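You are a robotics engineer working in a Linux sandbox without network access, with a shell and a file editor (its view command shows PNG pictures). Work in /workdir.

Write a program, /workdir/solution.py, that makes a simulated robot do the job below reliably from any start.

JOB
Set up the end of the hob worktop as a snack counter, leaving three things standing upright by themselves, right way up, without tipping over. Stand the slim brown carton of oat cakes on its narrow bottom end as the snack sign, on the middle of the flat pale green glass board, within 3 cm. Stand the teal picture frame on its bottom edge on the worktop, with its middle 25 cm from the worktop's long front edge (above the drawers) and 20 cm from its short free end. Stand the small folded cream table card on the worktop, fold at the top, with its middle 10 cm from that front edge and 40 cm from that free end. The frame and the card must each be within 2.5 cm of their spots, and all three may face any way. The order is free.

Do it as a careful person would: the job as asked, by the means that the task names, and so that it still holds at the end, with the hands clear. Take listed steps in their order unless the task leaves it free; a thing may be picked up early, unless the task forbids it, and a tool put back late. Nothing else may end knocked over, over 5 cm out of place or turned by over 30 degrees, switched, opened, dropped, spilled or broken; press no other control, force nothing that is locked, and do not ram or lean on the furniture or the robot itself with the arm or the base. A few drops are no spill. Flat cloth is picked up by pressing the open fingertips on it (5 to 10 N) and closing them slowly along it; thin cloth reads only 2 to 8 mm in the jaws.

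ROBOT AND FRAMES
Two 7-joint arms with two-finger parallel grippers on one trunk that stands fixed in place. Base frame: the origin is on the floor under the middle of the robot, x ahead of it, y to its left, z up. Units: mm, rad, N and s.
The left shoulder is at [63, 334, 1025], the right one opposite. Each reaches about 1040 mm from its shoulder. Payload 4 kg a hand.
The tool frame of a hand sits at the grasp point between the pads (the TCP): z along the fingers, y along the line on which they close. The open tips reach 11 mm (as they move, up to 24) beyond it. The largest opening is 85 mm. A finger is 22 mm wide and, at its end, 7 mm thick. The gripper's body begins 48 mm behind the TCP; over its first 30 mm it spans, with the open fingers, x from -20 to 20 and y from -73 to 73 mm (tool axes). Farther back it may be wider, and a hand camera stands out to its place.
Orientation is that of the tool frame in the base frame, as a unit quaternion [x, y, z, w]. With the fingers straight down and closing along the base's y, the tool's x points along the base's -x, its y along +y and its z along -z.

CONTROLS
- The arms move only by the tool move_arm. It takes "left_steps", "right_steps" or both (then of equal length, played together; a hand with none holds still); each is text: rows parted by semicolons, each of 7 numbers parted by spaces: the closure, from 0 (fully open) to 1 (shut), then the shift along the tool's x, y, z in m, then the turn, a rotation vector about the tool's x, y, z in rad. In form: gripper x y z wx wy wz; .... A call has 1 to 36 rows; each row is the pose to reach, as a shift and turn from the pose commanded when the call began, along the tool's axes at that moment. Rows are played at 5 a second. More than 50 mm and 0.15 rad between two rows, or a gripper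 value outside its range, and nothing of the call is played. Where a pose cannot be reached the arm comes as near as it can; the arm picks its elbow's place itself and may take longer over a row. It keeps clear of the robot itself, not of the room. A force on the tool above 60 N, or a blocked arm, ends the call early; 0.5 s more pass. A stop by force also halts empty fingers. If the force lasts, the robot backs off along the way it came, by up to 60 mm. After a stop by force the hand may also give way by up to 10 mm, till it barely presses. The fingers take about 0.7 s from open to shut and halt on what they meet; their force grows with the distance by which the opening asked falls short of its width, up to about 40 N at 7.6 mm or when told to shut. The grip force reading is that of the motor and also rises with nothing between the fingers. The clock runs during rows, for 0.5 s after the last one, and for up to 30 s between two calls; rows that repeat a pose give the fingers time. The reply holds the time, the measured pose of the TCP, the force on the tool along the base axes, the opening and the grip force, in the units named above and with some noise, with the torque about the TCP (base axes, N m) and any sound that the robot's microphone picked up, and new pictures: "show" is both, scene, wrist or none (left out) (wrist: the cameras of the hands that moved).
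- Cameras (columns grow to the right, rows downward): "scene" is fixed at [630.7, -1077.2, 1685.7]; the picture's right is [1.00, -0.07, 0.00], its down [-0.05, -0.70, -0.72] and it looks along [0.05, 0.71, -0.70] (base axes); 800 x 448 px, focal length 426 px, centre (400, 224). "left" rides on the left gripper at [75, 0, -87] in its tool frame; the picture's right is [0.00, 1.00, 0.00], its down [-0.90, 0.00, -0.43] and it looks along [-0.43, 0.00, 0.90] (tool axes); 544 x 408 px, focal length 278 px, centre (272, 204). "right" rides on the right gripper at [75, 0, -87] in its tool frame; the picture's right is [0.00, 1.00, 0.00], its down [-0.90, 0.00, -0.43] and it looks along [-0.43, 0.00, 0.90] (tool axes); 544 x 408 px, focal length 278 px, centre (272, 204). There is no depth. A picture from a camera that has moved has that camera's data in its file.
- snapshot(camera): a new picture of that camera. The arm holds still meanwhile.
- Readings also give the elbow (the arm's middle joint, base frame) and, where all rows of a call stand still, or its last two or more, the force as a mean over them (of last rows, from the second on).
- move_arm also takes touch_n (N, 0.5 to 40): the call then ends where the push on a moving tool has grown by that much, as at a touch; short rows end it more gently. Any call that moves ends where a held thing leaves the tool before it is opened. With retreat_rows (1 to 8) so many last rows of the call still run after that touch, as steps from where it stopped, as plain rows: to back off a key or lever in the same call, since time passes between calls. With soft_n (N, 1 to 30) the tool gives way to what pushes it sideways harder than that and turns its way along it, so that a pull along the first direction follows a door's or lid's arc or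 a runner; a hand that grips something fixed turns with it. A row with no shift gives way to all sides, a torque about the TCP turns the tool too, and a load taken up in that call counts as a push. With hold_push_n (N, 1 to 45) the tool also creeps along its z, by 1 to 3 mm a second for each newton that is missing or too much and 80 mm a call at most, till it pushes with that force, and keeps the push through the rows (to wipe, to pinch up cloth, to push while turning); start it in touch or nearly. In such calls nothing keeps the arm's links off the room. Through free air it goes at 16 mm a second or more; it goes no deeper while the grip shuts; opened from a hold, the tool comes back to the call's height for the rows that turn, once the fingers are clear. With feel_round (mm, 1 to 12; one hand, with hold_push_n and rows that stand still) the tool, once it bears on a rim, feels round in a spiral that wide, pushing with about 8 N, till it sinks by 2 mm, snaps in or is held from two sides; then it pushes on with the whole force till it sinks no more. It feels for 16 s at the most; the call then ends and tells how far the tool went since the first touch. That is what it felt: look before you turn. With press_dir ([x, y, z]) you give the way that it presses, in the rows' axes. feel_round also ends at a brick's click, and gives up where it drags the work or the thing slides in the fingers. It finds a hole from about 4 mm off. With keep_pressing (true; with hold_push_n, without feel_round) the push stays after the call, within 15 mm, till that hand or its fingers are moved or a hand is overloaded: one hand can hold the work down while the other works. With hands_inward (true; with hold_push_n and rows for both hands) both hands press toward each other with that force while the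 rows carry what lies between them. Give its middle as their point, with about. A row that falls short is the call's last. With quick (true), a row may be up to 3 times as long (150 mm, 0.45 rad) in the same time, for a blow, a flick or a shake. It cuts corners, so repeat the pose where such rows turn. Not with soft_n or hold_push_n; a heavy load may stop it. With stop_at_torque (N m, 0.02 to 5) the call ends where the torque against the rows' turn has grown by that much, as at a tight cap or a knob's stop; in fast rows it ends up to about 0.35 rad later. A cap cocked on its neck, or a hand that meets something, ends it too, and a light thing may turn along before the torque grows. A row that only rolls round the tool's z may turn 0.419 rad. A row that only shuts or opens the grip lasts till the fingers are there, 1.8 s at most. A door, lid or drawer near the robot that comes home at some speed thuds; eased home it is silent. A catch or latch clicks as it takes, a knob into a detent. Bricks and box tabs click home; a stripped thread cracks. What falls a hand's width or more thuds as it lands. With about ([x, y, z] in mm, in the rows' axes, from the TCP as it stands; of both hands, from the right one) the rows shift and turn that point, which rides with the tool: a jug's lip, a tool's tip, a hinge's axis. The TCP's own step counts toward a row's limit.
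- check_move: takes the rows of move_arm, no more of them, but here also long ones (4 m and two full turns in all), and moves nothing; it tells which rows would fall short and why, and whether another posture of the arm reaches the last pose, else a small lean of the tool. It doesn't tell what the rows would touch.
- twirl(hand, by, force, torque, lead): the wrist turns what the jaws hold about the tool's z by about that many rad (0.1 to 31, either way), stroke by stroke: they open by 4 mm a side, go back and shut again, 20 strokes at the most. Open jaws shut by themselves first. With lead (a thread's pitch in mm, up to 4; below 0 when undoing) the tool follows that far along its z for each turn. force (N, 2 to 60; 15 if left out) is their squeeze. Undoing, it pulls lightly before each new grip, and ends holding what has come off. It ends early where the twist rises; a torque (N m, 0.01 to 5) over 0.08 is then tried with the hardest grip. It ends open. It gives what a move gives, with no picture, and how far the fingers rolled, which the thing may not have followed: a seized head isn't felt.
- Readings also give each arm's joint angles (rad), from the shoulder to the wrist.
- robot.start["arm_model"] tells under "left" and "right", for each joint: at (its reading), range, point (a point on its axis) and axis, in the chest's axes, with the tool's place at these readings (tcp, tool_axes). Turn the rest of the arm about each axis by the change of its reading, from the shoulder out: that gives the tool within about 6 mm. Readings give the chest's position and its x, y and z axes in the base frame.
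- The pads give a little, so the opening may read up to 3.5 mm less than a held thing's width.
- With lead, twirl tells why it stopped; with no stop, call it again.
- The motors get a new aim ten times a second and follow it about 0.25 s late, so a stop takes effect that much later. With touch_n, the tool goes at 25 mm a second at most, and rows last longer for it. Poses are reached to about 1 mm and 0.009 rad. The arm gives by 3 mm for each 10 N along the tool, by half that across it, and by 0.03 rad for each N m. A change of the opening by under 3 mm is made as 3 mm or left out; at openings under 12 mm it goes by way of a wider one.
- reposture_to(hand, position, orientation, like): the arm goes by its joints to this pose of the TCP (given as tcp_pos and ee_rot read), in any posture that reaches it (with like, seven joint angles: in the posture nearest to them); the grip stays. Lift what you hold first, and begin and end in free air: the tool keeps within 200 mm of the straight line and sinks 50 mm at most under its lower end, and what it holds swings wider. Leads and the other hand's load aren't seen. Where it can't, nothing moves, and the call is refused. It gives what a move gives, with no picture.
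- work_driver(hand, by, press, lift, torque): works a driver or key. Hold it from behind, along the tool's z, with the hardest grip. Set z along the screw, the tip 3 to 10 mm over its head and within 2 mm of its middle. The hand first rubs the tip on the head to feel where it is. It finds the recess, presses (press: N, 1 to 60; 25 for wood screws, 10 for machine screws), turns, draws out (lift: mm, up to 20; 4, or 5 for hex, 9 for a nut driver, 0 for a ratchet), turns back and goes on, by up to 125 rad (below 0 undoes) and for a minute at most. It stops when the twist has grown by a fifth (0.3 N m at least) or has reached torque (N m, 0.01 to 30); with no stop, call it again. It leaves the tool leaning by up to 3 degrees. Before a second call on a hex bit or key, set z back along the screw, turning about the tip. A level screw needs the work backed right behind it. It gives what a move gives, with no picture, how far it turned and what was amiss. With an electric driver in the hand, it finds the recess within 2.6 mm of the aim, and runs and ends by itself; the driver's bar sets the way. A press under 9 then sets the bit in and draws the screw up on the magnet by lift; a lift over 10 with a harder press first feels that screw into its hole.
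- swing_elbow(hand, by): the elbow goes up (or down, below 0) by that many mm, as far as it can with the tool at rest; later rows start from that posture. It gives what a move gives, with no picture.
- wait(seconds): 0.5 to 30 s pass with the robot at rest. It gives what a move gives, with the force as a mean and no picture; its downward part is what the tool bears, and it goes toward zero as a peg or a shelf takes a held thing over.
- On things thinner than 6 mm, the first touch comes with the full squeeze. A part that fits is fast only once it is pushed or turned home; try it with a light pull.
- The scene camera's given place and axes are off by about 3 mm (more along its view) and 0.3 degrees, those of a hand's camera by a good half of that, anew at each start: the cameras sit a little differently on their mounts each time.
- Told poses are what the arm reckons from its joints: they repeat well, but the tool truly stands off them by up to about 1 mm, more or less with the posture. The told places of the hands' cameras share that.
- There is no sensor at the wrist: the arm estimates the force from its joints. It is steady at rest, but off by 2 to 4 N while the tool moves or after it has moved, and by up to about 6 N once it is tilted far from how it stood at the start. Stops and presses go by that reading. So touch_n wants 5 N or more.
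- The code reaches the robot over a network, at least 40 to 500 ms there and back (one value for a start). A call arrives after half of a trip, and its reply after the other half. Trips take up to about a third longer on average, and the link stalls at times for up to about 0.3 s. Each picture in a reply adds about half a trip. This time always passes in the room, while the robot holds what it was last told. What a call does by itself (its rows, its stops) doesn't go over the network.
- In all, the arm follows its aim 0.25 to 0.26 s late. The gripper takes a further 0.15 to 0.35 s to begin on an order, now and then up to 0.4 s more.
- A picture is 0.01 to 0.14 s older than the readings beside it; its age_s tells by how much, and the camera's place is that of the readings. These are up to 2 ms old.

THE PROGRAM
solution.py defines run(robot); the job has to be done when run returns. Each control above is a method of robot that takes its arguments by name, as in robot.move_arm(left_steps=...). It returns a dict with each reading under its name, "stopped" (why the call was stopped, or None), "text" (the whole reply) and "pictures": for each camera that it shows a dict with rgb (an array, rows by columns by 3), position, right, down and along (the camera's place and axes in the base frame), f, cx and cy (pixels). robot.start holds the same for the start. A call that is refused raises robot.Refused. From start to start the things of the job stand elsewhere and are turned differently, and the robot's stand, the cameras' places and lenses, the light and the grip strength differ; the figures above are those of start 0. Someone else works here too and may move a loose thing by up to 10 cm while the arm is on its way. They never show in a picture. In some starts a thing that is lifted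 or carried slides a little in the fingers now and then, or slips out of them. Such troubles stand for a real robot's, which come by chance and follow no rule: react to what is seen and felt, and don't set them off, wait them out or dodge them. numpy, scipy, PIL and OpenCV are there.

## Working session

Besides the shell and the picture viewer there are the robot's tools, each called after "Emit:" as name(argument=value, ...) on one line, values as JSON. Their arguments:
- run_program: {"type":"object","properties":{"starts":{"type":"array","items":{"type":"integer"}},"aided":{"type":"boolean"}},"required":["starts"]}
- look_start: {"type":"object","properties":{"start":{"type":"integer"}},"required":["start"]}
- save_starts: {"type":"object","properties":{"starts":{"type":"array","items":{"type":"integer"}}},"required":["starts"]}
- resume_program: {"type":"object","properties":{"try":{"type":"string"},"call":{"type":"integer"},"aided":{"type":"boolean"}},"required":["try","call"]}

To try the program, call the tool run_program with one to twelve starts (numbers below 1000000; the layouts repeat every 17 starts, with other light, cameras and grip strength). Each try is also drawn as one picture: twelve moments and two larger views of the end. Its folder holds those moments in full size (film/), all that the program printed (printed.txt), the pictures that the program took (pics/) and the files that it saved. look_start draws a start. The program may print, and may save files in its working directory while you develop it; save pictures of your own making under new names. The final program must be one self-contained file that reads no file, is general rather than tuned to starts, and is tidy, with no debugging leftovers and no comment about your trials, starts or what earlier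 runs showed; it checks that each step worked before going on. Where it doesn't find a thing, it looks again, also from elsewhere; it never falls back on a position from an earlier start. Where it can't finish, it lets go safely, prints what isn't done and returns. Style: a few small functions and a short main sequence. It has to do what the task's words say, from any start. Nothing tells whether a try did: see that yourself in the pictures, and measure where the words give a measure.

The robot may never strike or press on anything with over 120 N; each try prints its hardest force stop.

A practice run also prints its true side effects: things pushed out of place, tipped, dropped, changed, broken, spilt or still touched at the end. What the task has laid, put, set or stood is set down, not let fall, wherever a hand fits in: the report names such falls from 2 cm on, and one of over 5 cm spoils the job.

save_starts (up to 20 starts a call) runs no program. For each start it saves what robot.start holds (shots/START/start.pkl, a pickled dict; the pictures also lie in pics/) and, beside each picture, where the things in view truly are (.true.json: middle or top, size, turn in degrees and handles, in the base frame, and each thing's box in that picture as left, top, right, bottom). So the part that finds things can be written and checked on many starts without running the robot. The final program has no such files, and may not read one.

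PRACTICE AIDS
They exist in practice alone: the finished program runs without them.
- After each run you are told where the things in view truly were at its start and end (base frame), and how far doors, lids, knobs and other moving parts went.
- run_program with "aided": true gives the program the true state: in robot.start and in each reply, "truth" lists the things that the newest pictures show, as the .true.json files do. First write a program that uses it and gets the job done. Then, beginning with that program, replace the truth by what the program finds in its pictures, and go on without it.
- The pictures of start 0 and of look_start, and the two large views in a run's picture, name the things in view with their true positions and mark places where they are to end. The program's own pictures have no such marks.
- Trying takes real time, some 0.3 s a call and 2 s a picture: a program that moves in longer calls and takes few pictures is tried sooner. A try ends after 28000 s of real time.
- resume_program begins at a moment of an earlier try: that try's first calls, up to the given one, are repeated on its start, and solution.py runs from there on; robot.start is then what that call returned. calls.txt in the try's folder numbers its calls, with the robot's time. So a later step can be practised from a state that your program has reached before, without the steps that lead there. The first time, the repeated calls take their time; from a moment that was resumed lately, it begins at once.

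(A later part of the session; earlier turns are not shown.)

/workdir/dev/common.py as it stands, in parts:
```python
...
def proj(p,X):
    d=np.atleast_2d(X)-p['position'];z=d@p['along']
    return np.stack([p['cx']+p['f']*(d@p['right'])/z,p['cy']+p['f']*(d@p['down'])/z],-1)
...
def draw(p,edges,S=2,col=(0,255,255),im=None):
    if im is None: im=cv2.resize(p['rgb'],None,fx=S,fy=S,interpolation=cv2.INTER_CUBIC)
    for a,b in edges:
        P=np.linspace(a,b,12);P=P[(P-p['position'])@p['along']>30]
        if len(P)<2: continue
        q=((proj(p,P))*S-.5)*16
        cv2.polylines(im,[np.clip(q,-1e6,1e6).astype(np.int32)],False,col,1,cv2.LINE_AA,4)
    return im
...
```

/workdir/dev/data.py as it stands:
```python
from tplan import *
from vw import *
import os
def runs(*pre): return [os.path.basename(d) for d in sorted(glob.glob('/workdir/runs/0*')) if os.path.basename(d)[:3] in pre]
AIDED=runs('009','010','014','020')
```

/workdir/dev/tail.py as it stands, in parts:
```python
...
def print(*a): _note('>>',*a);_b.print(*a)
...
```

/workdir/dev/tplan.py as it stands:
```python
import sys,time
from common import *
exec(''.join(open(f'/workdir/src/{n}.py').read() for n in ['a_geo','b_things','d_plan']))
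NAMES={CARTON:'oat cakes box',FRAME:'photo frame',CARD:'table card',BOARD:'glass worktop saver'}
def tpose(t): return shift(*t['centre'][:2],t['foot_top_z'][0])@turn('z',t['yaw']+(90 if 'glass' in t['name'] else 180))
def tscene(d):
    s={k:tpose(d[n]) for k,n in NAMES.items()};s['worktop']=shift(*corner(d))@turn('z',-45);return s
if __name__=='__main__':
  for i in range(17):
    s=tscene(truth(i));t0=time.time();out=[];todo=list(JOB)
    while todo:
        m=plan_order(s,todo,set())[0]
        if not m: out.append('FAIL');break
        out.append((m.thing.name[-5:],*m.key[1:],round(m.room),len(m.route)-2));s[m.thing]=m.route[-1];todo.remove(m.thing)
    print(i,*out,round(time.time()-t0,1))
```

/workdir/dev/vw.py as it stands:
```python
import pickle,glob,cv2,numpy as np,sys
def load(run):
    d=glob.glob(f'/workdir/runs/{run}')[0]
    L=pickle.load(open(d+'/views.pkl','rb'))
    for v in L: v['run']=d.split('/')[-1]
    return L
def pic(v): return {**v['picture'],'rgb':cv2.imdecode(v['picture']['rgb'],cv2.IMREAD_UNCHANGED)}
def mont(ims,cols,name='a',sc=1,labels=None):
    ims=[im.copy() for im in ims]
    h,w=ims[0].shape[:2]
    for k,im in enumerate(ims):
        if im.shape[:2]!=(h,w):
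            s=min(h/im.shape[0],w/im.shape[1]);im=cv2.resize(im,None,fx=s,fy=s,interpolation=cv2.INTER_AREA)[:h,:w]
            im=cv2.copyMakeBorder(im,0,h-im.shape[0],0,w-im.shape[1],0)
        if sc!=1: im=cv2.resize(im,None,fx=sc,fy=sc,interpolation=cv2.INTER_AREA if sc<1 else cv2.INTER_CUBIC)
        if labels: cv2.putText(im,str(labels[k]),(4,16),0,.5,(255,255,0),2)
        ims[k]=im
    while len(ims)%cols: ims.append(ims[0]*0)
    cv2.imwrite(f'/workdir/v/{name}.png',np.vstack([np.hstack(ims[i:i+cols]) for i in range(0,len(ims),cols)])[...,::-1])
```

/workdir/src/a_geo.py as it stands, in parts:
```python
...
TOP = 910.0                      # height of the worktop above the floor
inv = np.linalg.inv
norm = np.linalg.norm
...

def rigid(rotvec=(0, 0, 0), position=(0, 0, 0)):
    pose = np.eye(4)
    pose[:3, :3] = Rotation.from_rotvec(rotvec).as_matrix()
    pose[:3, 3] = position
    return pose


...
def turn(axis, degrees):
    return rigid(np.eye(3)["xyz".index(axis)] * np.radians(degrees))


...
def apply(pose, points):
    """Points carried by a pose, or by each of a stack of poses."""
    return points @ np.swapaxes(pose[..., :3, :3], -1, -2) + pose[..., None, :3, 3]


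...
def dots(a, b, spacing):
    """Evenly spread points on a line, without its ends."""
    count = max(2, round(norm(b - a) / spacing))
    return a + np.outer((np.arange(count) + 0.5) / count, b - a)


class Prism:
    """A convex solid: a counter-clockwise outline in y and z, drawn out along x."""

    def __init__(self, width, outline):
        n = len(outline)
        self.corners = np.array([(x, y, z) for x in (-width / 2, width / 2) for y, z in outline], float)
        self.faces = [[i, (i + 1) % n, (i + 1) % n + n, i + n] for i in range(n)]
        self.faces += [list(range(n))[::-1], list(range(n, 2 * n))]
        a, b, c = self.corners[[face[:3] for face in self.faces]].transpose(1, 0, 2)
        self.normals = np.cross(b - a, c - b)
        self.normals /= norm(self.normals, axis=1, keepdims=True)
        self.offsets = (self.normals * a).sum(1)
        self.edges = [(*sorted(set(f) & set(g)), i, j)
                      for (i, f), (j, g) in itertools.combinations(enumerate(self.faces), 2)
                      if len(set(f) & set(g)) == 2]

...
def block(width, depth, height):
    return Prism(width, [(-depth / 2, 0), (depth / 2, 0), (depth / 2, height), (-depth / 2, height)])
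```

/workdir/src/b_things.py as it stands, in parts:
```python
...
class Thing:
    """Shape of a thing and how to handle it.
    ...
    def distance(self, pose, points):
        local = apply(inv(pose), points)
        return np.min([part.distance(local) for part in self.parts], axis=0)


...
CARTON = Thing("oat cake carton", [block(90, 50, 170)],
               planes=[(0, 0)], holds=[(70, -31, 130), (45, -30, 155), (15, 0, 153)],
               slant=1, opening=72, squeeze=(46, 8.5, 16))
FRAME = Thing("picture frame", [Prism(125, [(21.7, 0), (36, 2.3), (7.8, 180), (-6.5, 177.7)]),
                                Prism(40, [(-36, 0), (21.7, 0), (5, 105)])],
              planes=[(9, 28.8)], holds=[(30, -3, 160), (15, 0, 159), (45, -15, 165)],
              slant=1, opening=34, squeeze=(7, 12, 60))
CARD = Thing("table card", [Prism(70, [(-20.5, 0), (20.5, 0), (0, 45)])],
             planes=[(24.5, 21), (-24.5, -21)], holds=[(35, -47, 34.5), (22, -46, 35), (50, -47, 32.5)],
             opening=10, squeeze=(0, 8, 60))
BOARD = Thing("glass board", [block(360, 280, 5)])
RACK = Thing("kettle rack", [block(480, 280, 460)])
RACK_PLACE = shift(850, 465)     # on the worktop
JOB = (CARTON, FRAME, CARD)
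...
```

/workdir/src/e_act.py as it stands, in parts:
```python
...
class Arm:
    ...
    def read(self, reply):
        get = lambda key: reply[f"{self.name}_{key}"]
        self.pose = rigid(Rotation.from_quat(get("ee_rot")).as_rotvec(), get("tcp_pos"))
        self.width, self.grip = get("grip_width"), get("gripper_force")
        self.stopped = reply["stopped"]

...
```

View /workdir/v/a.png

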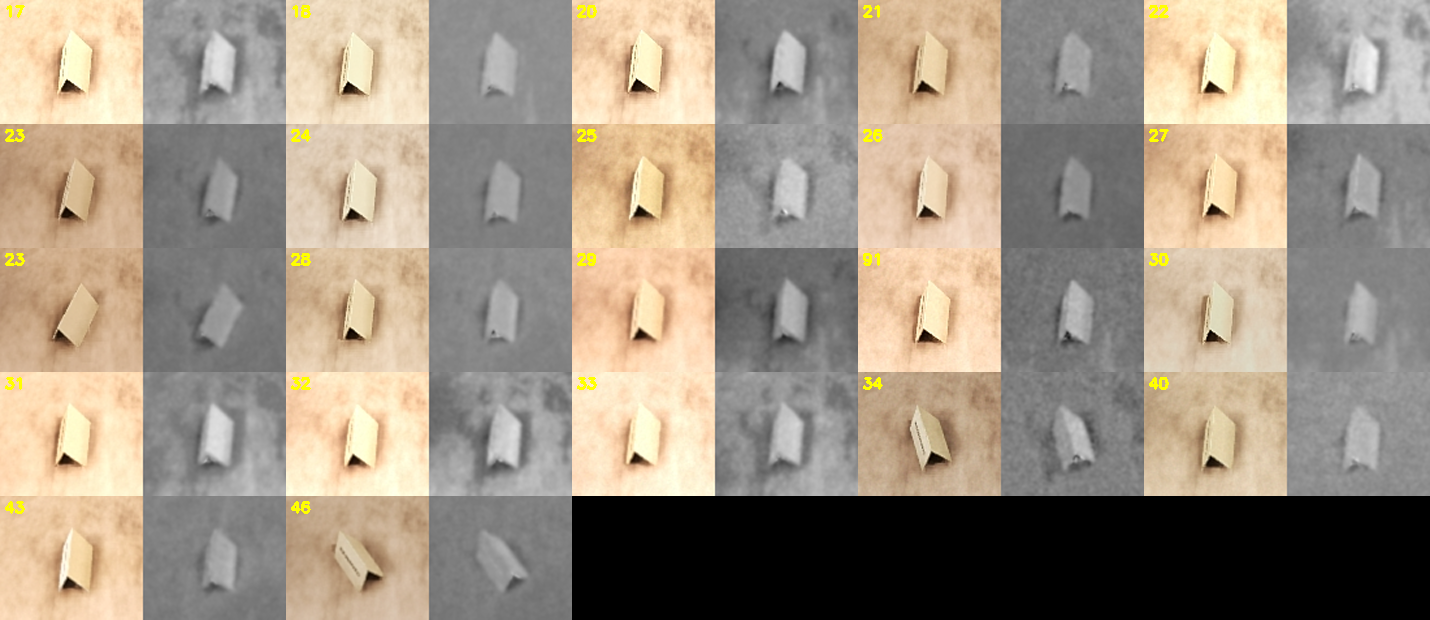

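```bash
cd /workdir && cat > src/c_see.py <<'EOF'


# ---------------------------------------------------------------- seeing

# tint: a picture of how much each pixel looks like the thing, from its (light, red, yellow)
# faces: those of its main part that have this tint;  margin: mm to either side of an edge that still tell
Look = namedtuple("Look", "tint faces margin")
LOOKS = {
    FRAME: Look(lambda light, red, yellow: np.clip(np.minimum(-red / 0.2, yellow / 0.3), 0, 1), range(6), 6),
    CARTON: Look(lambda light, red, yellow: np.clip((red - 0.3) / 0.17, 0, 1), (2, 4, 5), 8),
    CARD: Look(lambda light, red, yellow: np.minimum(yellow, 0.3) / 0.08, (1, 2), 5),
    BOARD: Look(lambda light, red, yellow: np.minimum(yellow, 0.4) / 0.15, (2,), 20),
    WORKTOP: Look(lambda light, red, yellow: light / 0.6, (2,), 14),
}
# How far a pose may be off: mm along and rad about the thing's x, y and z.
STANDING = np.array([12, 12, 0.3, 0.001, 0.001, 0.15])
HELD = np.array([8, 1.5, 8, 0.006, 0.08, 0.01])
EDGE_COLOURS = np.float32([[0.33, 0.33, 0.33], [1.2, -1.2, 0], [-1.8, 3.2, -1.4]]).T


class View:
    """A picture with its camera's place, and the part of it that the camera's own fingers leave free."""

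    def __init__(self, picture, tool=None, width=None):
        self.eye = np.array(picture["position"], np.float32)
        self.axes = np.array([picture[key] for key in ("right", "down", "along")], np.float32)
        self.focal, self.centre = picture["f"], np.float32([picture["cx"], picture["cy"]]) - 0.5
        rgb = cv2.GaussianBlur(picture["rgb"].astype(np.float32), (0, 0), 0.8)
        self.colours = rgb @ EDGE_COLOURS
        r, g, b = np.log(rgb + 8).transpose(2, 0, 1)
        self.shades = g, r - g, g - b - 1.3 * (r - g)
        self.free = np.pad(np.ones(np.subtract(g.shape, 6), np.uint8), 3)
        for solid in finger_solids(width) if tool is not None else ():
            self.cover(self.free, apply(tool, solid))

    def project(self, points):
        local = (points - self.eye) @ self.axes.T
        return self.centre + self.focal * local[..., :2] / np.maximum(local[..., 2:], 1)

    def cover(self, mask, corners):
        if np.all((corners - self.eye) @ self.axes[2] > 5):
            hull = cv2.convexHull(self.project(corners).round().astype(np.int32))
            cv2.fillConvexPoly(mask, hull, 0)
            cv2.polylines(mask, [hull], True, 0, 6)

    def free_for(self, thing, scene):
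        """The pixels that show neither the fingers nor another of the known things."""
        mask = self.free.copy()
        for other in JOB + (BOARD,) * (thing is CARD):
            for part in other.parts if other is not thing and other in scene else ():
                self.cover(mask, apply(scene[other], part.corners))
        return mask


def finger_solids(width):
    """Corners of convex solids round the pads, their backs and their links, in the tool frame."""
    pad, tip = width / 2, 24 - 13 * (width / 85) ** 3
    outlines = [(11.5, [(pad, tip), (pad + 8, tip), (pad + 18, tip - 25), (pad + 18, tip - 45), (pad, tip - 38)]),
                (19, [(pad + 2, tip - 36), (pad + 25, tip - 36), (78, -45), (78, -55), (pad / 2 + 2, -55)])]
    return [np.array([(x, side * y, z) for x in (-half, half) for y, z in outline])
            for half, outline in outlines for side in (-1, 1)]


def at(image, pixels):
    """The image's values at pixels; those outside take the value at its border."""
    rows = pixels.reshape(len(pixels), -1, 2).astype(np.float32)
    values = cv2.remap(image, rows, None, cv2.INTER_LINEAR, borderMode=cv2.BORDER_REPLICATE)
    return values.reshape(pixels.shape[:-1] + image.shape[2:])


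def facing(prism, poses, eye):
    """For each pose and face, whether the eye sees the face from outside."""
    local = np.einsum("...ji,...j->...i", poses[..., :3, :3], eye - poses[..., :3, 3])
    return local @ prism.normals.T > prism.offsets


@functools.cache
def probes(thing, margin):
    """Pairs of points just inside and outside the tinted faces' edges, with the faces that meet there."""
    prism, found = thing.parts[0], []
    for a, b, *faces in prism.edges:
        for face, other in itertools.permutations(faces):
            if face in LOOKS[thing].faces and (thing is not WORKTOP or other in (3, 4)):
                out = prism.normals[other] - prism.normals[face] * (prism.normals[face] @ prism.normals[other])
                out *= margin / norm(out)
                found += [(p - out, p + out, face, other)
                          for p in dots(*prism.corners[[a, b]], 4 * LOOKS[thing].margin)]
    return [np.array(column) for column in zip(*found)]


def outline_match(thing, poses, view, scene, margin):
    """For each pose, how much of the thing's outline is in view, and how much of it parts its tint from the rest."""
    inside, outside, face, other = probes(thing, margin)
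    tint = LOOKS[thing].tint(*view.shades)
    tint[view.free_for(thing, scene) == 0] = np.nan
    shown, matched = [], []
    for some in np.array_split(np.float32(poses), len(poses) // 4000 + 1):
        seen = facing(thing.parts[0], some, view.eye)
        step = np.subtract(*(at(tint, view.project(apply(some, np.float32(p)))) for p in (inside, outside)))
        valid = seen[:, face] & (~seen[:, other] | (thing in (BOARD, WORKTOP))) & ~np.isnan(step)
        shown.append(valid.sum(1))
        matched.append(np.where(valid, np.clip(step, -0.3, 1), 0).sum(1))
    return np.concatenate(shown), np.concatenate(matched)


def outline_score(thing, poses, views, scene, margin):
    matches = [outline_match(thing, poses, view, scene, margin) for view in views]
    return sum(matched - 0.3 * shown for shown, matched in matches)


def nudged(pose, steps):
    """The pose after each step (mm along, rad about its own axes)."""
    moves = np.tile(np.eye(4), (len(steps), 1, 1))
    moves[:, :3, :3], moves[:, :3, 3] = Rotation.from_rotvec(steps[:, 3:]).as_matrix(), steps[:, :3]
    return pose @ moves


def fit_outline(thing, pose, views, scene, freedom):
    """Search round a pose, ever more finely, in the three ways in which it is freest."""
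    radius = norm(thing.parts[0].corners, axis=1).max() / 2
    ways = np.flatnonzero(freedom > (5, 5, 5, 0.05, 0.05, 0.05))
    steps = np.zeros((7 ** 3, 6))
    steps[:, ways] = list(itertools.product(range(-3, 4), repeat=3))
    for margin in LOOKS[thing].margin * np.array([1, 0.5, 0.25]):
        poses = nudged(pose, steps * margin * 0.6 / (1, 1, 1, radius, radius, radius))
        score = outline_score(thing, poses, views, scene, margin)
        pose = poses[np.argmax(score - 0.004 * abs(score.max()) * norm(steps, axis=1) ** 2)]
    return pose


def edge_marks(thing, pose, view, free):
    """Short pieces of the thing's edges that the view shows: five points each, in the thing's frame."""
    prism, pieces = thing.parts[0], [np.empty((0, 5, 3))]
    seen = facing(prism, pose, view.eye)
    for a, b, *faces in prism.edges:
        if any(seen[face] and face in LOOKS[thing].faces for face in faces) or seen[faces].any() and thing is CARTON:
            if thing is WORKTOP and not {3, 4} & set(faces):
                continue
            line = dots(*prism.corners[[a, b]], 0.25)
            pixels = view.project(apply(pose, line))
            run = np.r_[0, np.cumsum(np.minimum(norm(np.diff(pixels, axis=0), axis=1), 3))]
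            points = line[np.searchsorted(run, np.arange(2, run[-1] - 2, 2.5))]
            pieces.append(points[:len(points) // 5 * 5].reshape(-1, 5, 3))
    pieces = np.vstack(pieces)
    return pieces[at(free, view.project(apply(pose, pieces))).all(1)] if len(pieces) else pieces


def edge_offsets(view, pose, pieces, reach):
    """For each piece its normal in the picture, the pixels along it to the likeliest edge, and its strength."""
    pixels = view.project(apply(pose, pieces))
    normal = (pixels[:, -1] - pixels[:, 0])[:, ::-1] * (1, -1)
    normal /= norm(normal, axis=1, keepdims=True) + 1e-9
    across = np.arange(-2 * reach - 1, 2 * reach + 1.1, 0.25)
    profile = at(view.colours, pixels[:, :, None] + normal[:, None, None] * across[:, None]).mean(1)
    slope, across = norm(profile[:, 8:] - profile[:, :-8], axis=2) / 2, across[4:-4]
    peak = (slope >= np.roll(slope, 1, 1)) & (slope >= np.roll(slope, -1, 1))
    peak[:, [0, -1]] = False
    strength = peak * slope ** 2 / (slope ** 2 + 30)
    best = np.argmax(strength * slope ** 0.25 * np.exp(-0.5 * (across / reach) ** 2), axis=1)
    return normal, across[best], strength[np.arange(len(best)), best]


def fit_edges(thing, guess, views, scene, freedom):
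    """Draw the pose onto the edges in the views; also tells for each view how many pieces show, and fit."""
    marks = [(view, edge_marks(thing, guess, view, view.free_for(thing, scene))) for view in views]
    marks = [(view, pieces) for view, pieces in marks if len(pieces) >= 4]
    pose, total = guess, np.zeros(6)
    for reach in (5, 4, 3, 2, 2, 1.5, 1.5) if marks else ():
        rows = []
        for view, pieces in marks:
            normal, offset, strength = edge_offsets(view, pose, pieces, reach)
            moved = view.project(apply(nudged(pose, np.diag(freedom) / 100), pieces[:, 2]))
            slope = ((moved - view.project(apply(pose, pieces[:, 2]))) * normal).sum(2).T * 100
            rows.append(np.column_stack([slope, offset, strength]))
        slope, offset, strength = np.split(np.vstack(rows), [6, 7], axis=1)
        step = np.zeros((6, 1))
        for _ in range(4):
            weighted = (slope * strength / (1 + ((offset - slope @ step) / (0.6 * reach)) ** 2) ** 2).T
            step = np.linalg.solve(weighted @ slope + np.eye(6), weighted @ offset - total[:, None])
        total += step[:, 0]
        pose = nudged(guess, total[None] * freedom)[0]
    found = [edge_offsets(view, pose, pieces, 1.5) for view, pieces in marks]
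    return pose, [(len(offset), strength[abs(offset) < 2].sum()) for _, offset, strength in found]
EOF
python3 - <<'EOF'
p='/workdir/src/b_things.py';s=open(p).read()
s=s.replace('RACK = Thing(','WORKTOP = Thing("worktop", [Prism(900, [(0, -30), (500, -30), (500, 0), (0, 0)], 450)])    # as far as it counts\nRACK = Thing(')
open(p,'w').write(s)
p='/workdir/src/a_geo.py';s=open(p).read()
s=s.replace("def __init__(self, width, outline):","def __init__(self, width, outline, middle=0):").replace("[(x, y, z) for x in (-width / 2","[(middle + x, y, z) for x in (-width / 2")
open(p,'w').write(s)
EOF
cd dev; cat > see.py <<'EOF'
from data import *
exec(open('/workdir/src/c_see.py').read())
def mkview(v):
    p=pic(v)
    if v['cam']=='scene': w=View(p)
    else:
        pos,q,wd=v['hands'][v['cam']];w=View(p,rigid(Rotation.from_quat(q).as_rotvec(),pos),wd);w.tool=rigid(Rotation.from_quat(q).as_rotvec(),pos)
    w.p=p;return w
def edges_of(t,pose,view=None):
    E=[]
    for pr in t.parts:
        seen=facing(pr,pose,view.eye) if view else None
        E+=[apply(pose,pr.corners[[a,b]]) for a,b,i,j in pr.edges if view is None or seen[i] or seen[j]]
    return E
def overlay(w,items,S=1,mask=False):
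    im=cv2.resize(w.p['rgb'],None,fx=S,fy=S,interpolation=cv2.INTER_CUBIC)
    if mask: m=cv2.resize(w.free,None,fx=S,fy=S,interpolation=0)==0;im[m]=im[m]//2+np.uint8([90,0,90])
    for t,pose,col in items:
        if pose is not None: draw(w.p,edges_of(t,pose,w),S,col,im)
    return im
TH={v:k for k,v in NAMES.items()}
EOF
python3 -c "
from see import *
L=load('020_start43');S=[]
for n in ['oat cakes box','photo frame','table card']:
    S+=[[v for v in L if v['phase']==['approach',n]][k] for k in (0,-1)]+[[v for v in L if v['phase']==['carry',n]][0]]
ims=[]
for v in S:
    w=mkview(v);s=tscene(v['truth']);ims.append(overlay(w,[(t,s[t],(0,255,255)) for t in JOB],1,True))
mont(ims,3,sc=1)
"
```

```text
(no output)
```

View /workdir/v/a.png

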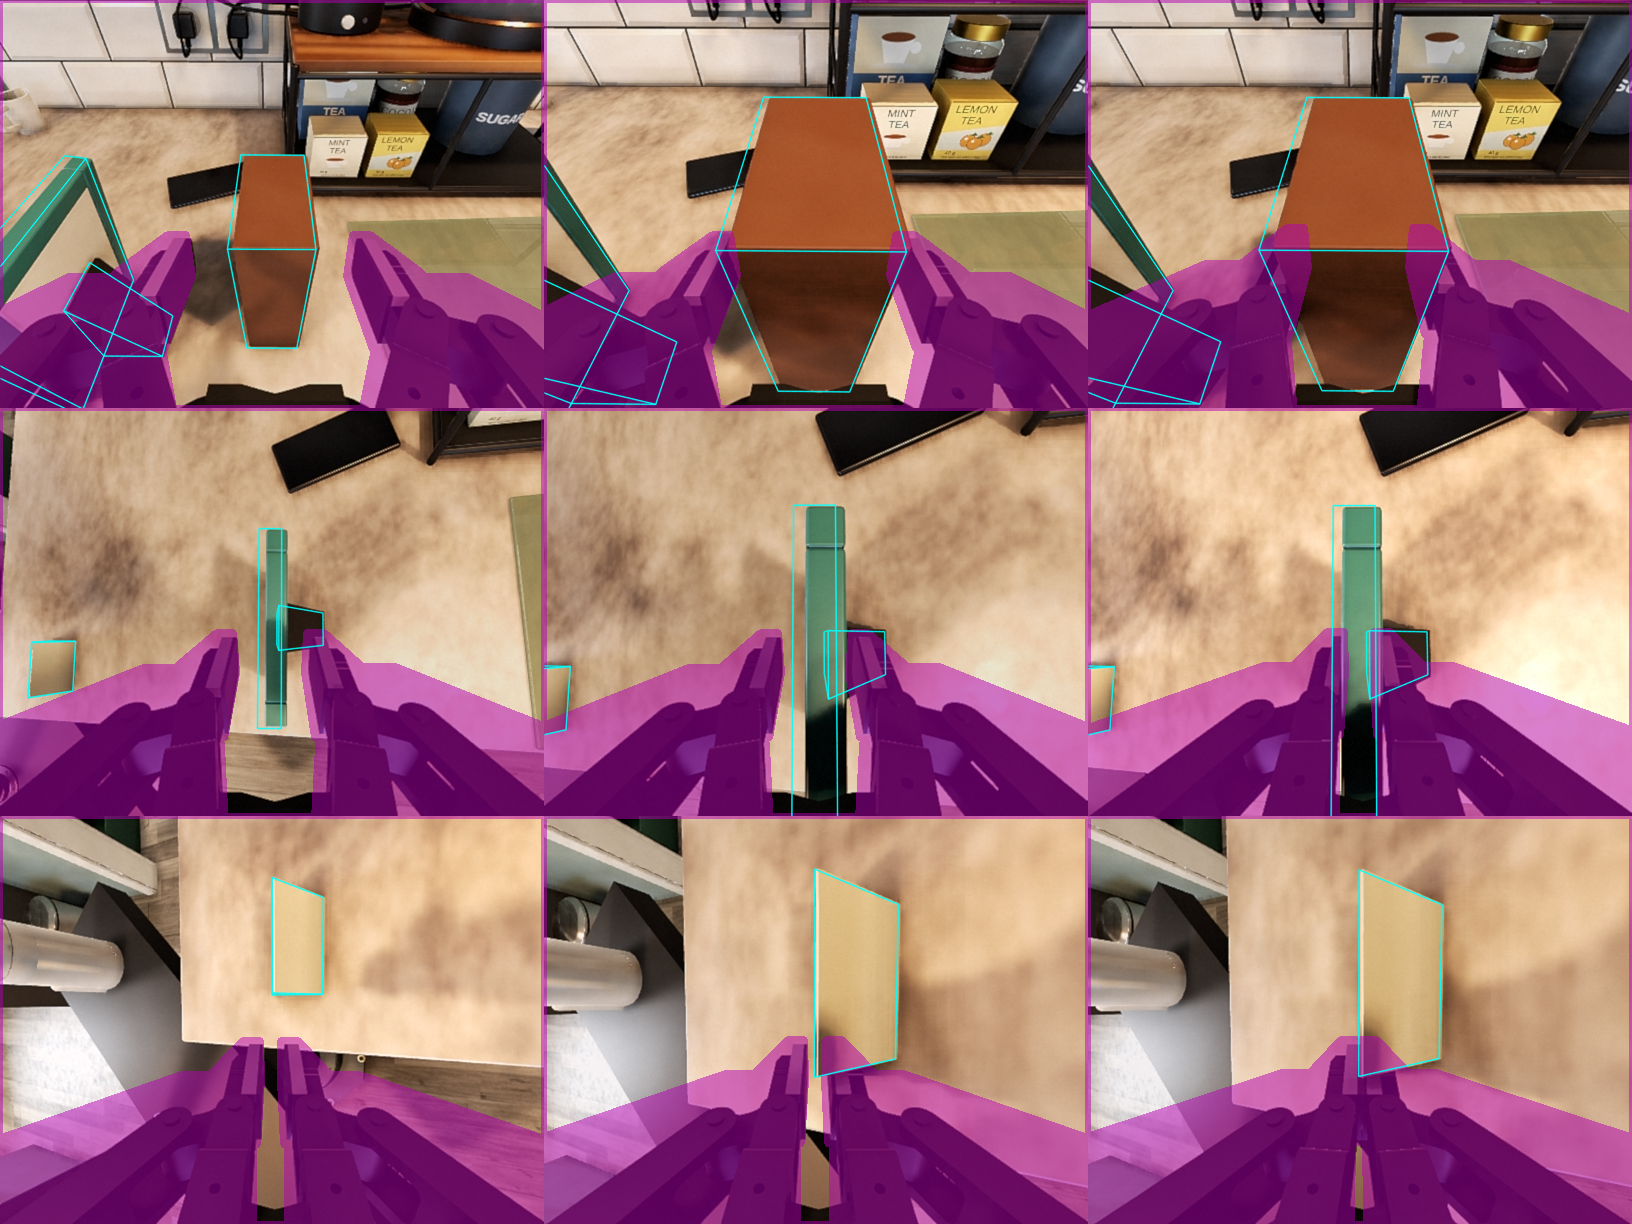

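```bash
cd /workdir && python3 - <<'EOF'
p='/workdir/src/c_see.py';s=open(p).read()
s=s.replace("(78, -45), (78, -55), (pad / 2 + 2, -55)])]","(64 + pad / 3, -50), (pad / 2 + 2, -55)]),\n                (23, [(0, -48), (45, -48), (45, -60), (0, -60)])]").replace("their backs and their links","their links and the palm")
open(p,'w').write(s)
EOF
cd dev; cat > t_geo.py <<'EOF'
from see import *
from scipy.optimize import least_squares
def slab(p):
    y0,lean,th,ln,w=p;a=np.radians(lean);u=np.array([-np.sin(a),np.cos(a)]);n=np.array([np.cos(a),np.sin(a)])
    o=np.array([y0,0]);return Prism(w,[o,o+n*th,o+n*th+u*ln,o+u*ln])
def tent(p): w,b,h,z=p;return Prism(w,[(-b,z),(b,z),(0,h)])
def box(p): return block(*p)
def top(p): return Prism(900,[(p[1],-30),(500,-30),(500,0),(p[1],0)],450+p[0])
V={}
for r in AIDED:
    L=load(r)
    for v in L:
        if v['phase'][0] in('survey','approach') and v['cam']!='scene': V.setdefault(r,[]).append(v)
import random;random.seed(1)
for thing,make,p in((FRAME,slab,[20,9,13,180,125]),(CARD,tent,[70,20.5,45,0]),(CARTON,box,[90,50,170]),(BOARD,box,[360,280,5]),(WORKTOP,top,[0,0])):
    obs=[]
    for r,vs in V.items():
        S=[v for v in vs if v['phase'][0]=='survey'];A=[v for v in vs if v['phase'][1]==NAMES.get(thing)][:3]
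        for v in S[:2]+S[-2:]+A:
            try: s=tscene(v['truth'])
            except KeyError: continue
            w=mkview(v);pose=s['worktop' if thing is WORKTOP else thing];w.fr=w.free_for(thing,{**s});w.shades=None;w.p=None
            obs.append((w,pose))
    p=np.array(p,float)
    for reach in (5,3,2):
        pr=thing.parts[0]=make(p);rows=[]
        J=[(make(p+np.eye(len(p))[k]*.1).corners-pr.corners)/.1 for k in range(len(p))]
        for w,pose in obs:
            pc=edge_marks(thing,pose,w,w.fr)
            if len(pc)<4: continue
            n,off,st=edge_offsets(w,pose,pc,reach);X=pc[:,2]
            E=np.array([(a,b) for a,b,_,_ in pr.edges]);A=pr.corners[E[:,0]];B=pr.corners[E[:,1]]
            t=np.clip(((X[:,None]-A)*(B-A)).sum(2)/((B-A)**2).sum(1),0,1);k=norm(X[:,None]-A-t[...,None]*(B-A),axis=2).argmin(1);t=t[np.arange(len(k)),k][:,None]
            q=w.project(apply(pose,X));G=[((w.project(apply(pose,X+(j[E[k,0]]*(1-t)+j[E[k,1]]*t)*.1))-q)*n).sum(1)/.1 for j in J]
            rows.append(np.column_stack(G+[off,st]))
        R=np.vstack(rows);f=least_squares(lambda d:(R[:,:-2]@d-R[:,-2])*np.sqrt(R[:,-1]),p*0,loss='cauchy',f_scale=1.5);p+=f.x
    print(thing.name,p.round(2),len(R),np.median(abs(f.fun)).round(2));print(make(p).corners[:4].round(1).tolist())
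    del obs
EOF
python3 t_geo.py
```

```text
picture frame [ 22.22   9.79  13.27 180.55 123.44] 4540 0.95
[[-61.7, 22.2, 0.0], [-61.7, 35.3, 2.3], [-61.7, 4.6, 180.2], [-61.7, -8.5, 177.9]]
table card [71.25 20.9  44.28 -1.5 ] 2611 1.01
[[-35.6, -20.9, -1.5], [-35.6, 20.9, -1.5], [-35.6, 0.0, 44.3], [35.6, -20.9, -1.5]]
oat cake carton [ 89.75  49.6  170.53] 4184 1.01
[[-44.9, -24.8, 0.0], [-44.9, 24.8, 0.0], [-44.9, 24.8, 170.5], [-44.9, -24.8, 170.5]]
glass board [361.65 282.53   2.41] 1765 0.74
[[-180.8, -141.3, 0.0], [-180.8, 141.3, 0.0], [-180.8, 141.3, 2.4], [-180.8, -141.3, 2.4]]
worktop [-0.48 -1.67] 5998 0.87
[[-0.5, -1.7, -30.0], [-0.5, 500.0, -30.0], [-0.5, 500.0, 0.0], [-0.5, -1.7, 0.0]]
```

```bash
cd /workdir && python3 - <<'EOF'
p='/workdir/src/b_things.py';s=open(p).read()
s=s.replace("Prism(125, [(21.7, 0), (36, 2.3), (7.8, 180), (-6.5, 177.7)])","Prism(124, [(22.4, 0), (35.4, 2.3), (4.5, 180), (-8.5, 177.8)])").replace("[(-36, 0), (21.7, 0), (5, 105)]","[(-36, 0), (22.4, 0), (4, 105)]").replace("planes=[(9, 28.8)]","planes=[(9.8, 29)]")
open(p,'w').write(s)
EOF
cat >> src/c_see.py <<'EOF'


def follow(thing, views, guess, scene, freedom=STANDING):
    """The thing's pose near a guess, or None if the views don't show it there."""
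    pose, edges = fit_edges(thing, fit_outline(thing, guess, views, scene, freedom), views, scene, freedom)
    tints = [outline_match(thing, pose[None], view, scene, LOOKS[thing].margin / 2) for view in views]
    follow.last = (pose, edges, [(int(a[0]), float(b[0])) for a, b in tints])
    return pose


def best_of(thing, poses, views, scene):
    """The pose, near one of many, at which the views show the thing; None if they don't."""
    score = outline_score(thing, poses, views, scene, LOOKS[thing].margin)
    return follow(thing, views, poses[np.argmax(score)], scene)


def spread(thing, places, degrees):
    """Upright poses at all these places, turned in all ways within a range, as densely as the search needs."""
    step = 60 * LOOKS[thing].margin / np.abs(thing.parts[0].corners[:, :2]).max()
    poses = np.tile([turn("z", angle) for angle in np.arange(*degrees, step)], (len(places), 1, 1, 1))
    poses[..., :3, 3] = places[:, None]
    return poses.reshape(-1, 4, 4)


def lattice(thing, xs, ys, z):
    step = 1.4 * LOOKS[thing].margin
    return np.array([(x, y, z) for x in np.arange(*xs, step) for y in np.arange(*ys, step)])


def worktop_in(views):
    return best_of(WORKTOP, spread(WORKTOP, lattice(WORKTOP, (80, 420), (-150, 280), TOP), (-70, -20)), views, {})


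def locate(thing, views, scene):
    """Search the whole worktop for a thing that stands on it or on the board."""
    places = apply(scene["worktop"], lattice(thing, (10, 1050), (10, 480), 0))
    places = places[RACK.distance(scene["worktop"] @ RACK_PLACE, places + (0, 0, 50)) > 0]
    return best_of(thing, spread(thing, places, (0, 360 if thing is FRAME else 180)), views, scene)
EOF
cd dev; cat > t_loc.py <<'EOF'
from see import *
def perr(t,a,b):
    d=inv(b)@a;y=np.degrees(np.arctan2(d[1,0],d[0,0]));m=360 if t in(FRAME,WORKTOP) else 180
    return norm(d[:2,3]),(y+m/2)%m-m/2
def fm(L): return ' '.join(f'{b/max(a,1):.2f}/{a}' for a,b in L)
def surveys(r):
    S=[v for v in load(r) if v['phase'][0]=='survey']
    return [S[k:k+3] for k in range(0,len(S),3)]
if __name__=='__main__':
  for r in AIDED[:4]:
    for S in surveys(r)[::3]:
        ws=[mkview(v) for v in S];T=tscene(S[-1]['truth']);sc={'worktop':T['worktop']}
        for t in (FRAME,CARTON,BOARD,CARD):
            t0=time.time();p=locate(t,ws,sc);sc[t]=p
            print(r[-2:],t.name[-5:],'%.1f %.1f'%perr(t,p,T[t]),'E',fm(follow.last[1]),'T',fm(follow.last[2]),'%.1fs'%(time.time()-t0))
EOF
python3 t_loc.py
```

```text
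17 frame 1.9 0.7 E 0.89/30 0.81/28 0.89/17 T 0.51/30 0.49/30 0.28/30 13.0s
17 arton 0.5 0.0 E 0.96/23 0.87/11 0.64/17 T 0.83/12 0.00/0 0.20/12 0.8s
17 board 4.6 -0.7 E 0.97/32 0.92/6 0.89/39 T 0.99/10 1.00/3 1.00/16 0.1s
17  card 1.7 -0.4 E 0.90/8 0.94/7 T 0.97/10 0.73/10 0.10/6 1.5s
17 frame 1.5 0.7 E 0.86/32 0.94/28 0.85/15 T 0.60/30 0.81/30 0.22/30 12.6s
17 arton 11.1 -0.1 E 0.36/30 0.98/18 T 0.30/7 0.00/1 0.82/12 0.7s
17 board 4.7 -0.6 E 0.97/27 0.93/10 0.83/34 T 0.84/8 0.88/8 1.00/15 0.1s
17  card 3.5 -0.7 E 0.91/9 0.53/6 0.67/4 T 0.66/12 0.46/10 0.11/10 1.4s
18 frame 5.4 -0.3 E 0.75/30 0.98/28 0.77/15 T 0.48/30 0.69/30 0.37/30 12.6s
18 arton 4.6 -0.5 E 0.97/22 0.92/5 0.96/11 T 0.85/20 0.00/0 0.10/7 0.7s
18 board 4.3 -0.5 E 0.98/47 0.95/6 0.96/36 T 1.00/15 0.97/4 1.00/16 0.1s
18  card 5.7 -0.1 E 0.90/6 0.79/4 T 0.96/10 0.43/6 0.00/0 1.4s
18 frame 4.1 0.2 E 0.52/32 0.98/28 0.84/14 T 0.39/30 0.74/30 0.29/30 11.8s
18 arton 3.5 -0.2 E 0.94/37 0.73/4 0.79/13 T 0.76/12 0.00/3 0.42/12 0.6s
18 board 4.5 -0.5 E 0.98/40 0.95/15 0.96/36 T 1.00/12 0.99/10 1.00/16 0.1s
18  card 5.8 0.5 E 0.93/9 0.73/6 T 0.24/12 0.34/10 0.33/10 1.2s
20 frame 2.5 0.2 E 0.89/20 0.98/16 0.69/10 T 0.28/30 0.92/21 0.30/30 10.9s
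20 arton 1.2 0.6 E 0.75/17 0.83/14 0.95/10 T 0.84/16 0.00/0 0.18/12 0.6s
20 board 3.2 0.1 E 0.97/37 0.94/35 T 1.00/12 1.00/2 1.00/16 0.1s
20  card 3.6 -1.3 E 0.95/9 0.59/6 T 0.99/10 0.42/10 0.35/10 1.3s
20 frame 1.3 0.3 E 0.56/32 0.70/28 0.82/12 T 0.47/30 0.81/30 0.26/30 11.0s
20 arton 12.4 0.6 E 0.84/38 0.21/10 T 0.79/9 0.62/1 0.36/7 0.6s
20 board 2.6 0.1 E 0.97/29 0.47/10 0.94/35 T 0.98/10 0.90/8 1.00/16 0.1s
20  card 5.2 -0.2 E 0.94/10 0.67/6 T 0.65/12 0.58/10 0.28/12 1.4s
21 frame 3.0 -0.3 E 0.78/31 0.96/28 0.58/22 T 0.49/30 0.57/30 0.15/30 12.2s
21 arton 11.2 -2.0 E 0.53/31 0.06/4 0.70/24 T 0.45/12 0.00/0 0.67/12 0.7s
21 board 12.9 -0.7 E 0.33/32 0.96/49 T 0.88/10 0.94/5 1.00/16 0.1s
21  card 581.5 83.6 E  T 0.66/5 0.00/0 0.75/4 1.5s
21 frame 1.9 -0.3 E 0.52/32 0.96/28 0.60/23 T 0.44/30 0.54/30 0.16/30 12.7s
21 arton 7.8 -3.2 E 0.58/24 0.93/18 T 0.48/5 0.00/0 0.92/12 0.7s
21 board 11.4 -1.5 E 0.65/30 0.94/9 0.81/44 T 0.96/8 0.96/7 1.00/15 0.1s
21  card 542.9 -80.3 E  T 0.64/5 0.00/0 0.60/5 1.3s
```

```bash
cd /workdir/dev; python3 -c "
from t_loc import *
ims=[]
for r,k in (('010_start21',0),('010_start20',3),('009_start18',0)):
    S=surveys(r)[k];T=tscene(S[-1]['truth'])
    for v in S:
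        w=mkview(v);im=overlay(w,[(t,T[t],(0,255,255)) for t in (*JOB,BOARD)]+[(WORKTOP,T['worktop'],(255,0,255))],2)
        if v['cam']=='scene':
            q=(proj(w.p,apply(T['worktop'],np.array([[500.,200,50]])))[0]*2).astype(int);x=np.clip(q[0]-400,0,800);y=np.clip(q[1]-260,0,376);im=im[y:y+520,x:x+800]
        else: im=im[:520,100:900] if v['cam']=='right' else im[:520,200:1000]
        ims.append(im)
mont(ims,3,sc=.7)
"
```

```text
(no output)
```

View /workdir/v/a.png

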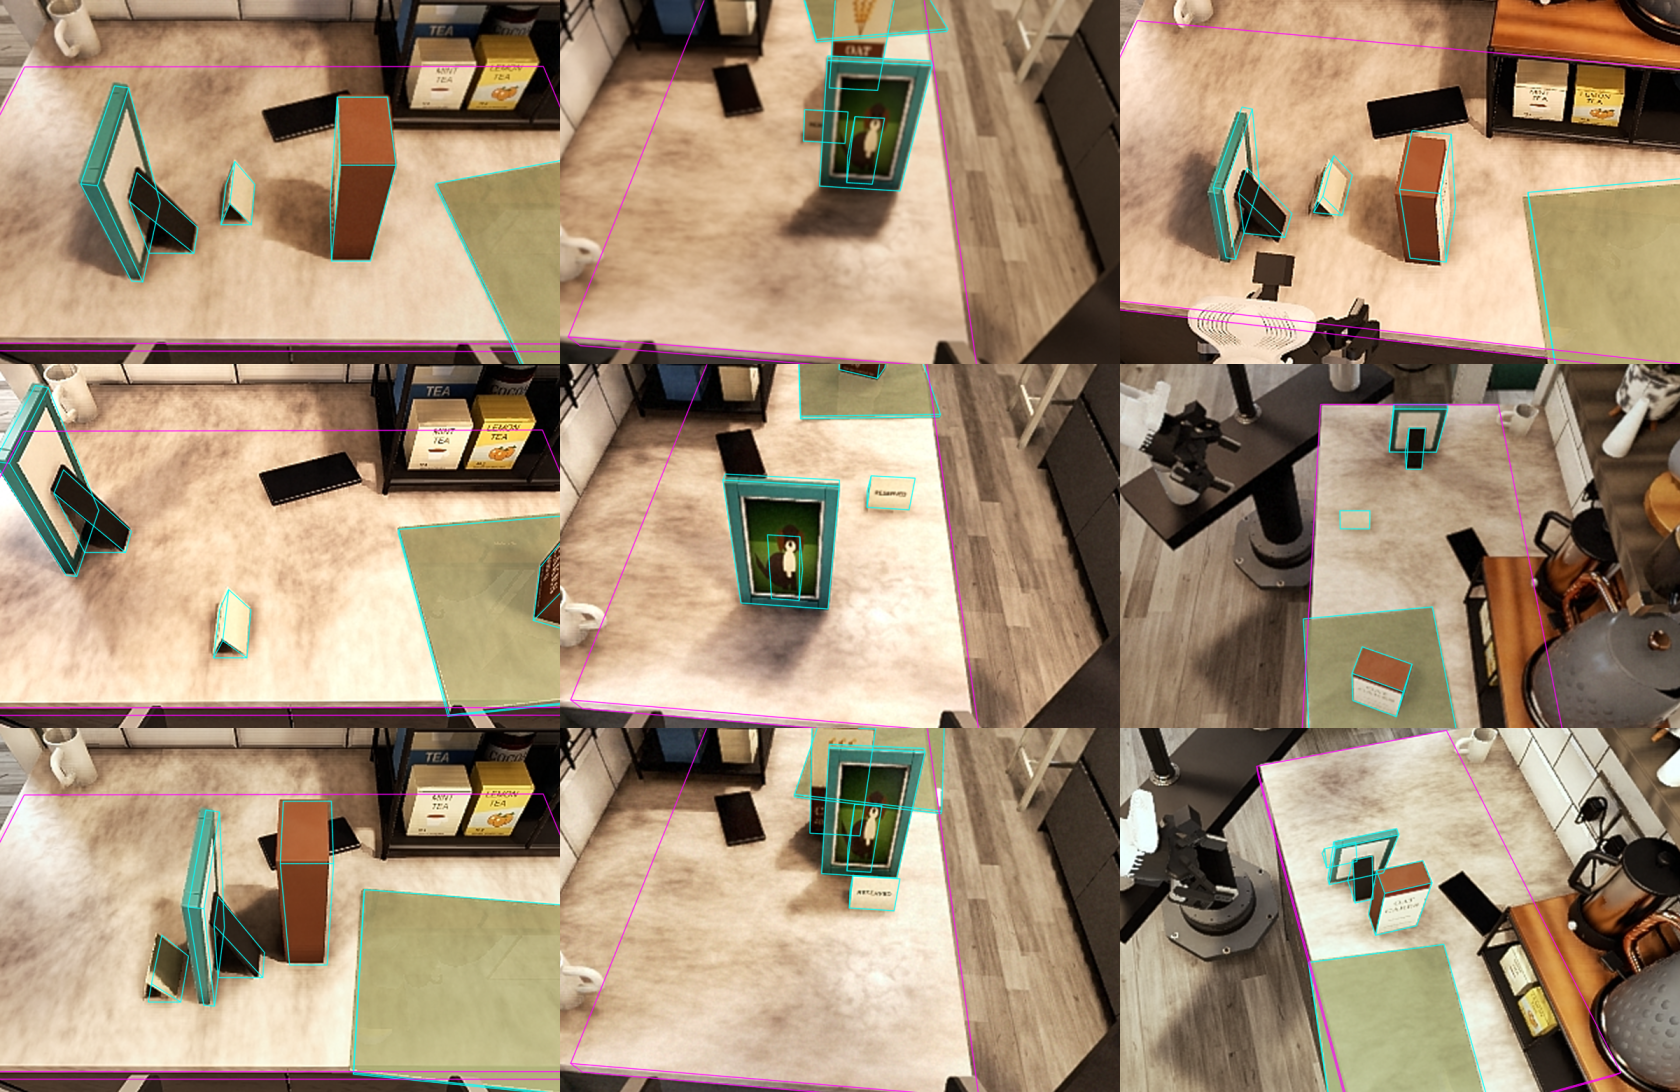

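```bash
cd /workdir && python3 - <<'EOF'
p='/workdir/src/c_see.py';s=open(p).read()
s=s.replace('''    return best_of(thing, spread(thing, places, (0, 360''','''    likeness = 0
    for view in views:
        tint, free = LOOKS[thing].tint(*view.shades), view.free_for(thing, scene).astype(np.float32)
        around = cv2.blur(tint * free, (61, 61)) / (cv2.blur(free, (61, 61)) + 1e-3)
        stands_out = cv2.blur(np.clip(tint - around, -0.3, 1) * free, (5, 5))
        likeness += at(stands_out, view.project(places + (0, 0, thing.height - 12)))
    places = places[np.argsort(-likeness)[:600]]
    return best_of(thing, spread(thing, places, (0, 360''')
open(p,'w').write(s)
EOF
cd dev; cat > t_loc.py <<'EOF'
from see import *
def perr(t,a,b):
    d=inv(b)@a;y=np.degrees(np.arctan2(d[1,0],d[0,0]));m=360 if t in(FRAME,WORKTOP) else 180
    return norm(d[:2,3]),(y+m/2)%m-m/2
def fm(L): return ' '.join(f'{b/max(a,1):.2f}/{a}' for a,b in L)
def surveys(r):
    S=[v for v in load(r) if v['phase'][0]=='survey']
    return [S[k:k+3] for k in range(0,len(S),3)]
if __name__=='__main__':
  E={}
  for r in AIDED:
    for k,S in enumerate(surveys(r)):
        if k not in(0,2,3): continue
        ws=[mkview(v) for v in S if v['cam']!='scene'];T=tscene(S[-1]['truth']);sc={'worktop':T['worktop']}
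        for t in (FRAME,CARTON,BOARD,CARD):
            t0=time.time();p=locate(t,ws,sc);sc[t]=T[t] if k and t is CARTON else p;e=perr(t,p,T[t])
            if k and t is CARTON: continue
            E.setdefault(t.name,[]).append([e[0],abs(e[1]),time.time()-t0])
            if e[0]>7 or abs(e[1])>3: print(r[-2:],k,t.name[-5:],'%.1f %.1f'%e,'E',fm(follow.last[1]),'T',fm(follow.last[2]))
  for n,e in E.items(): print(n,len(e),np.percentile(e,[50,90,100],axis=0).T.round(1).tolist())
EOF
python3 t_loc.py
```

```text
18 2  card 7.0 0.6 E 0.94/6 0.42/6 T 0.46/10 0.25/10
20 0 arton 4.6 4.8 E 0.86/17 0.97/13 T 0.87/16 0.00/0
21 0  card 235.6 47.0 E 0.50/4 T 0.09/8 0.44/10
21 2  card 557.0 86.1 E  T 0.89/4 0.00/0
22 0 frame 9.5 -8.5 E 0.67/20 0.91/14 T 0.48/30 0.64/19
24 0 arton 7.7 -5.1 E 0.64/31 T 0.62/12 0.00/0
91 0  card 3.0 -3.1 E 0.94/10 0.43/7 T 0.94/10 0.36/10
91 2  card 3.0 -3.2 E 0.96/9 0.50/7 T 0.97/10 0.39/10
31 3 frame 1.9 -3.3 E 0.67/32 0.89/28 T 0.51/30 0.45/30
32 0 board 58.8 -89.8 E 0.72/31 0.81/5 T 0.63/11 0.64/6
33 3  card 4.8 -3.6 E 0.97/8 0.44/6 T 0.90/10 0.13/10
40 0  card 2.6 -3.5 E 0.77/7 0.89/8 T 0.71/9 0.50/12
43 3  card 574.1 -84.8 E  T 1.00/4 0.00/0
46 3  card 2.0 4.3 E 0.96/7 T 0.00/0 0.66/10
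picture frame 66 [[2.2, 4.2, 9.5], [0.4, 1.1, 8.5], [0.8, 0.9, 1.0]]
oat cake carton 22 [[2.6, 4.9, 7.7], [0.3, 2.7, 5.1], [0.1, 0.1, 0.1]]
glass board 66 [[3.8, 6.4, 58.8], [0.2, 0.6, 89.8], [0.1, 0.1, 0.1]]
table card 66 [[2.5, 5.2, 574.1], [1.2, 3.1, 86.1], [0.1, 0.1, 0.1]]
```

```bash
cd /workdir/dev; cat > t_show.py <<'EOF'
from t_loc import *
ims=[]
for r,k,t in (('010_start21',0,CARD),('010_start21',2,CARD),('020_start43',3,CARD),('010_start22',0,FRAME),('010_start24',0,CARTON)):
    S=surveys(r)[k];T=tscene(S[-1]['truth']);ws=[mkview(v) for v in S[:2]];sc={q:T[q] for q in T if q is not t and (q=='worktop' or t is CARD or q is FRAME)}
    p=locate(t,ws,sc);print(perr(t,p,T[t]),[outline_score(t,np.array([T[t],p]),[w],sc,LOOKS[t].margin) for w in ws])
    for w in ws:
        q=(proj(w.p,T[t][:3,3]+[0,0,t.height/2])[0]).astype(int);x=np.clip(q[0]-70,0,404);y=np.clip(q[1]-70,0,268)
        im=overlay(w,[(t,T[t],(0,255,255)),(t,p,(255,0,255))],2)[2*y:2*y+280,2*x:2*x+280]
        ti=LOOKS[t].tint(*w.shades)*w.free_for(t,sc);ti=np.clip(ti*(60 if t is CARD else 150)+80,0,255).astype(np.uint8)[y:y+140,x:x+140]
        ims+=[im,np.dstack([cv2.resize(ti,None,fx=2,fy=2)]*3)]
mont(ims,4)
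EOF
python3 t_show.py
```

```text
(np.float64(235.48340138249588), np.float64(48.66762726944617)) [array([ 2.29881897, -1.58940068]), array([1.41272502, 2.53826714])]
(np.float64(557.0381529860049), np.float64(86.11265039552958)) [array([1.46194067, 2.2973793 ]), array([2.05589066, 0.        ])]
(np.float64(553.9362411536391), np.float64(82.06387688459665)) [array([0.1736814, 2.8      ]), array([-3.00000048,  0.        ])]
(np.float64(9.458869177200327), np.float64(-8.51055619982128)) [array([6.78397179, 6.90224361]), array([13.26569061,  8.92132835])]
(np.float64(7.651554673937832), np.float64(-5.064336680215376)) [array([7.41641655, 7.16122665]), array([0., 0.])]
```

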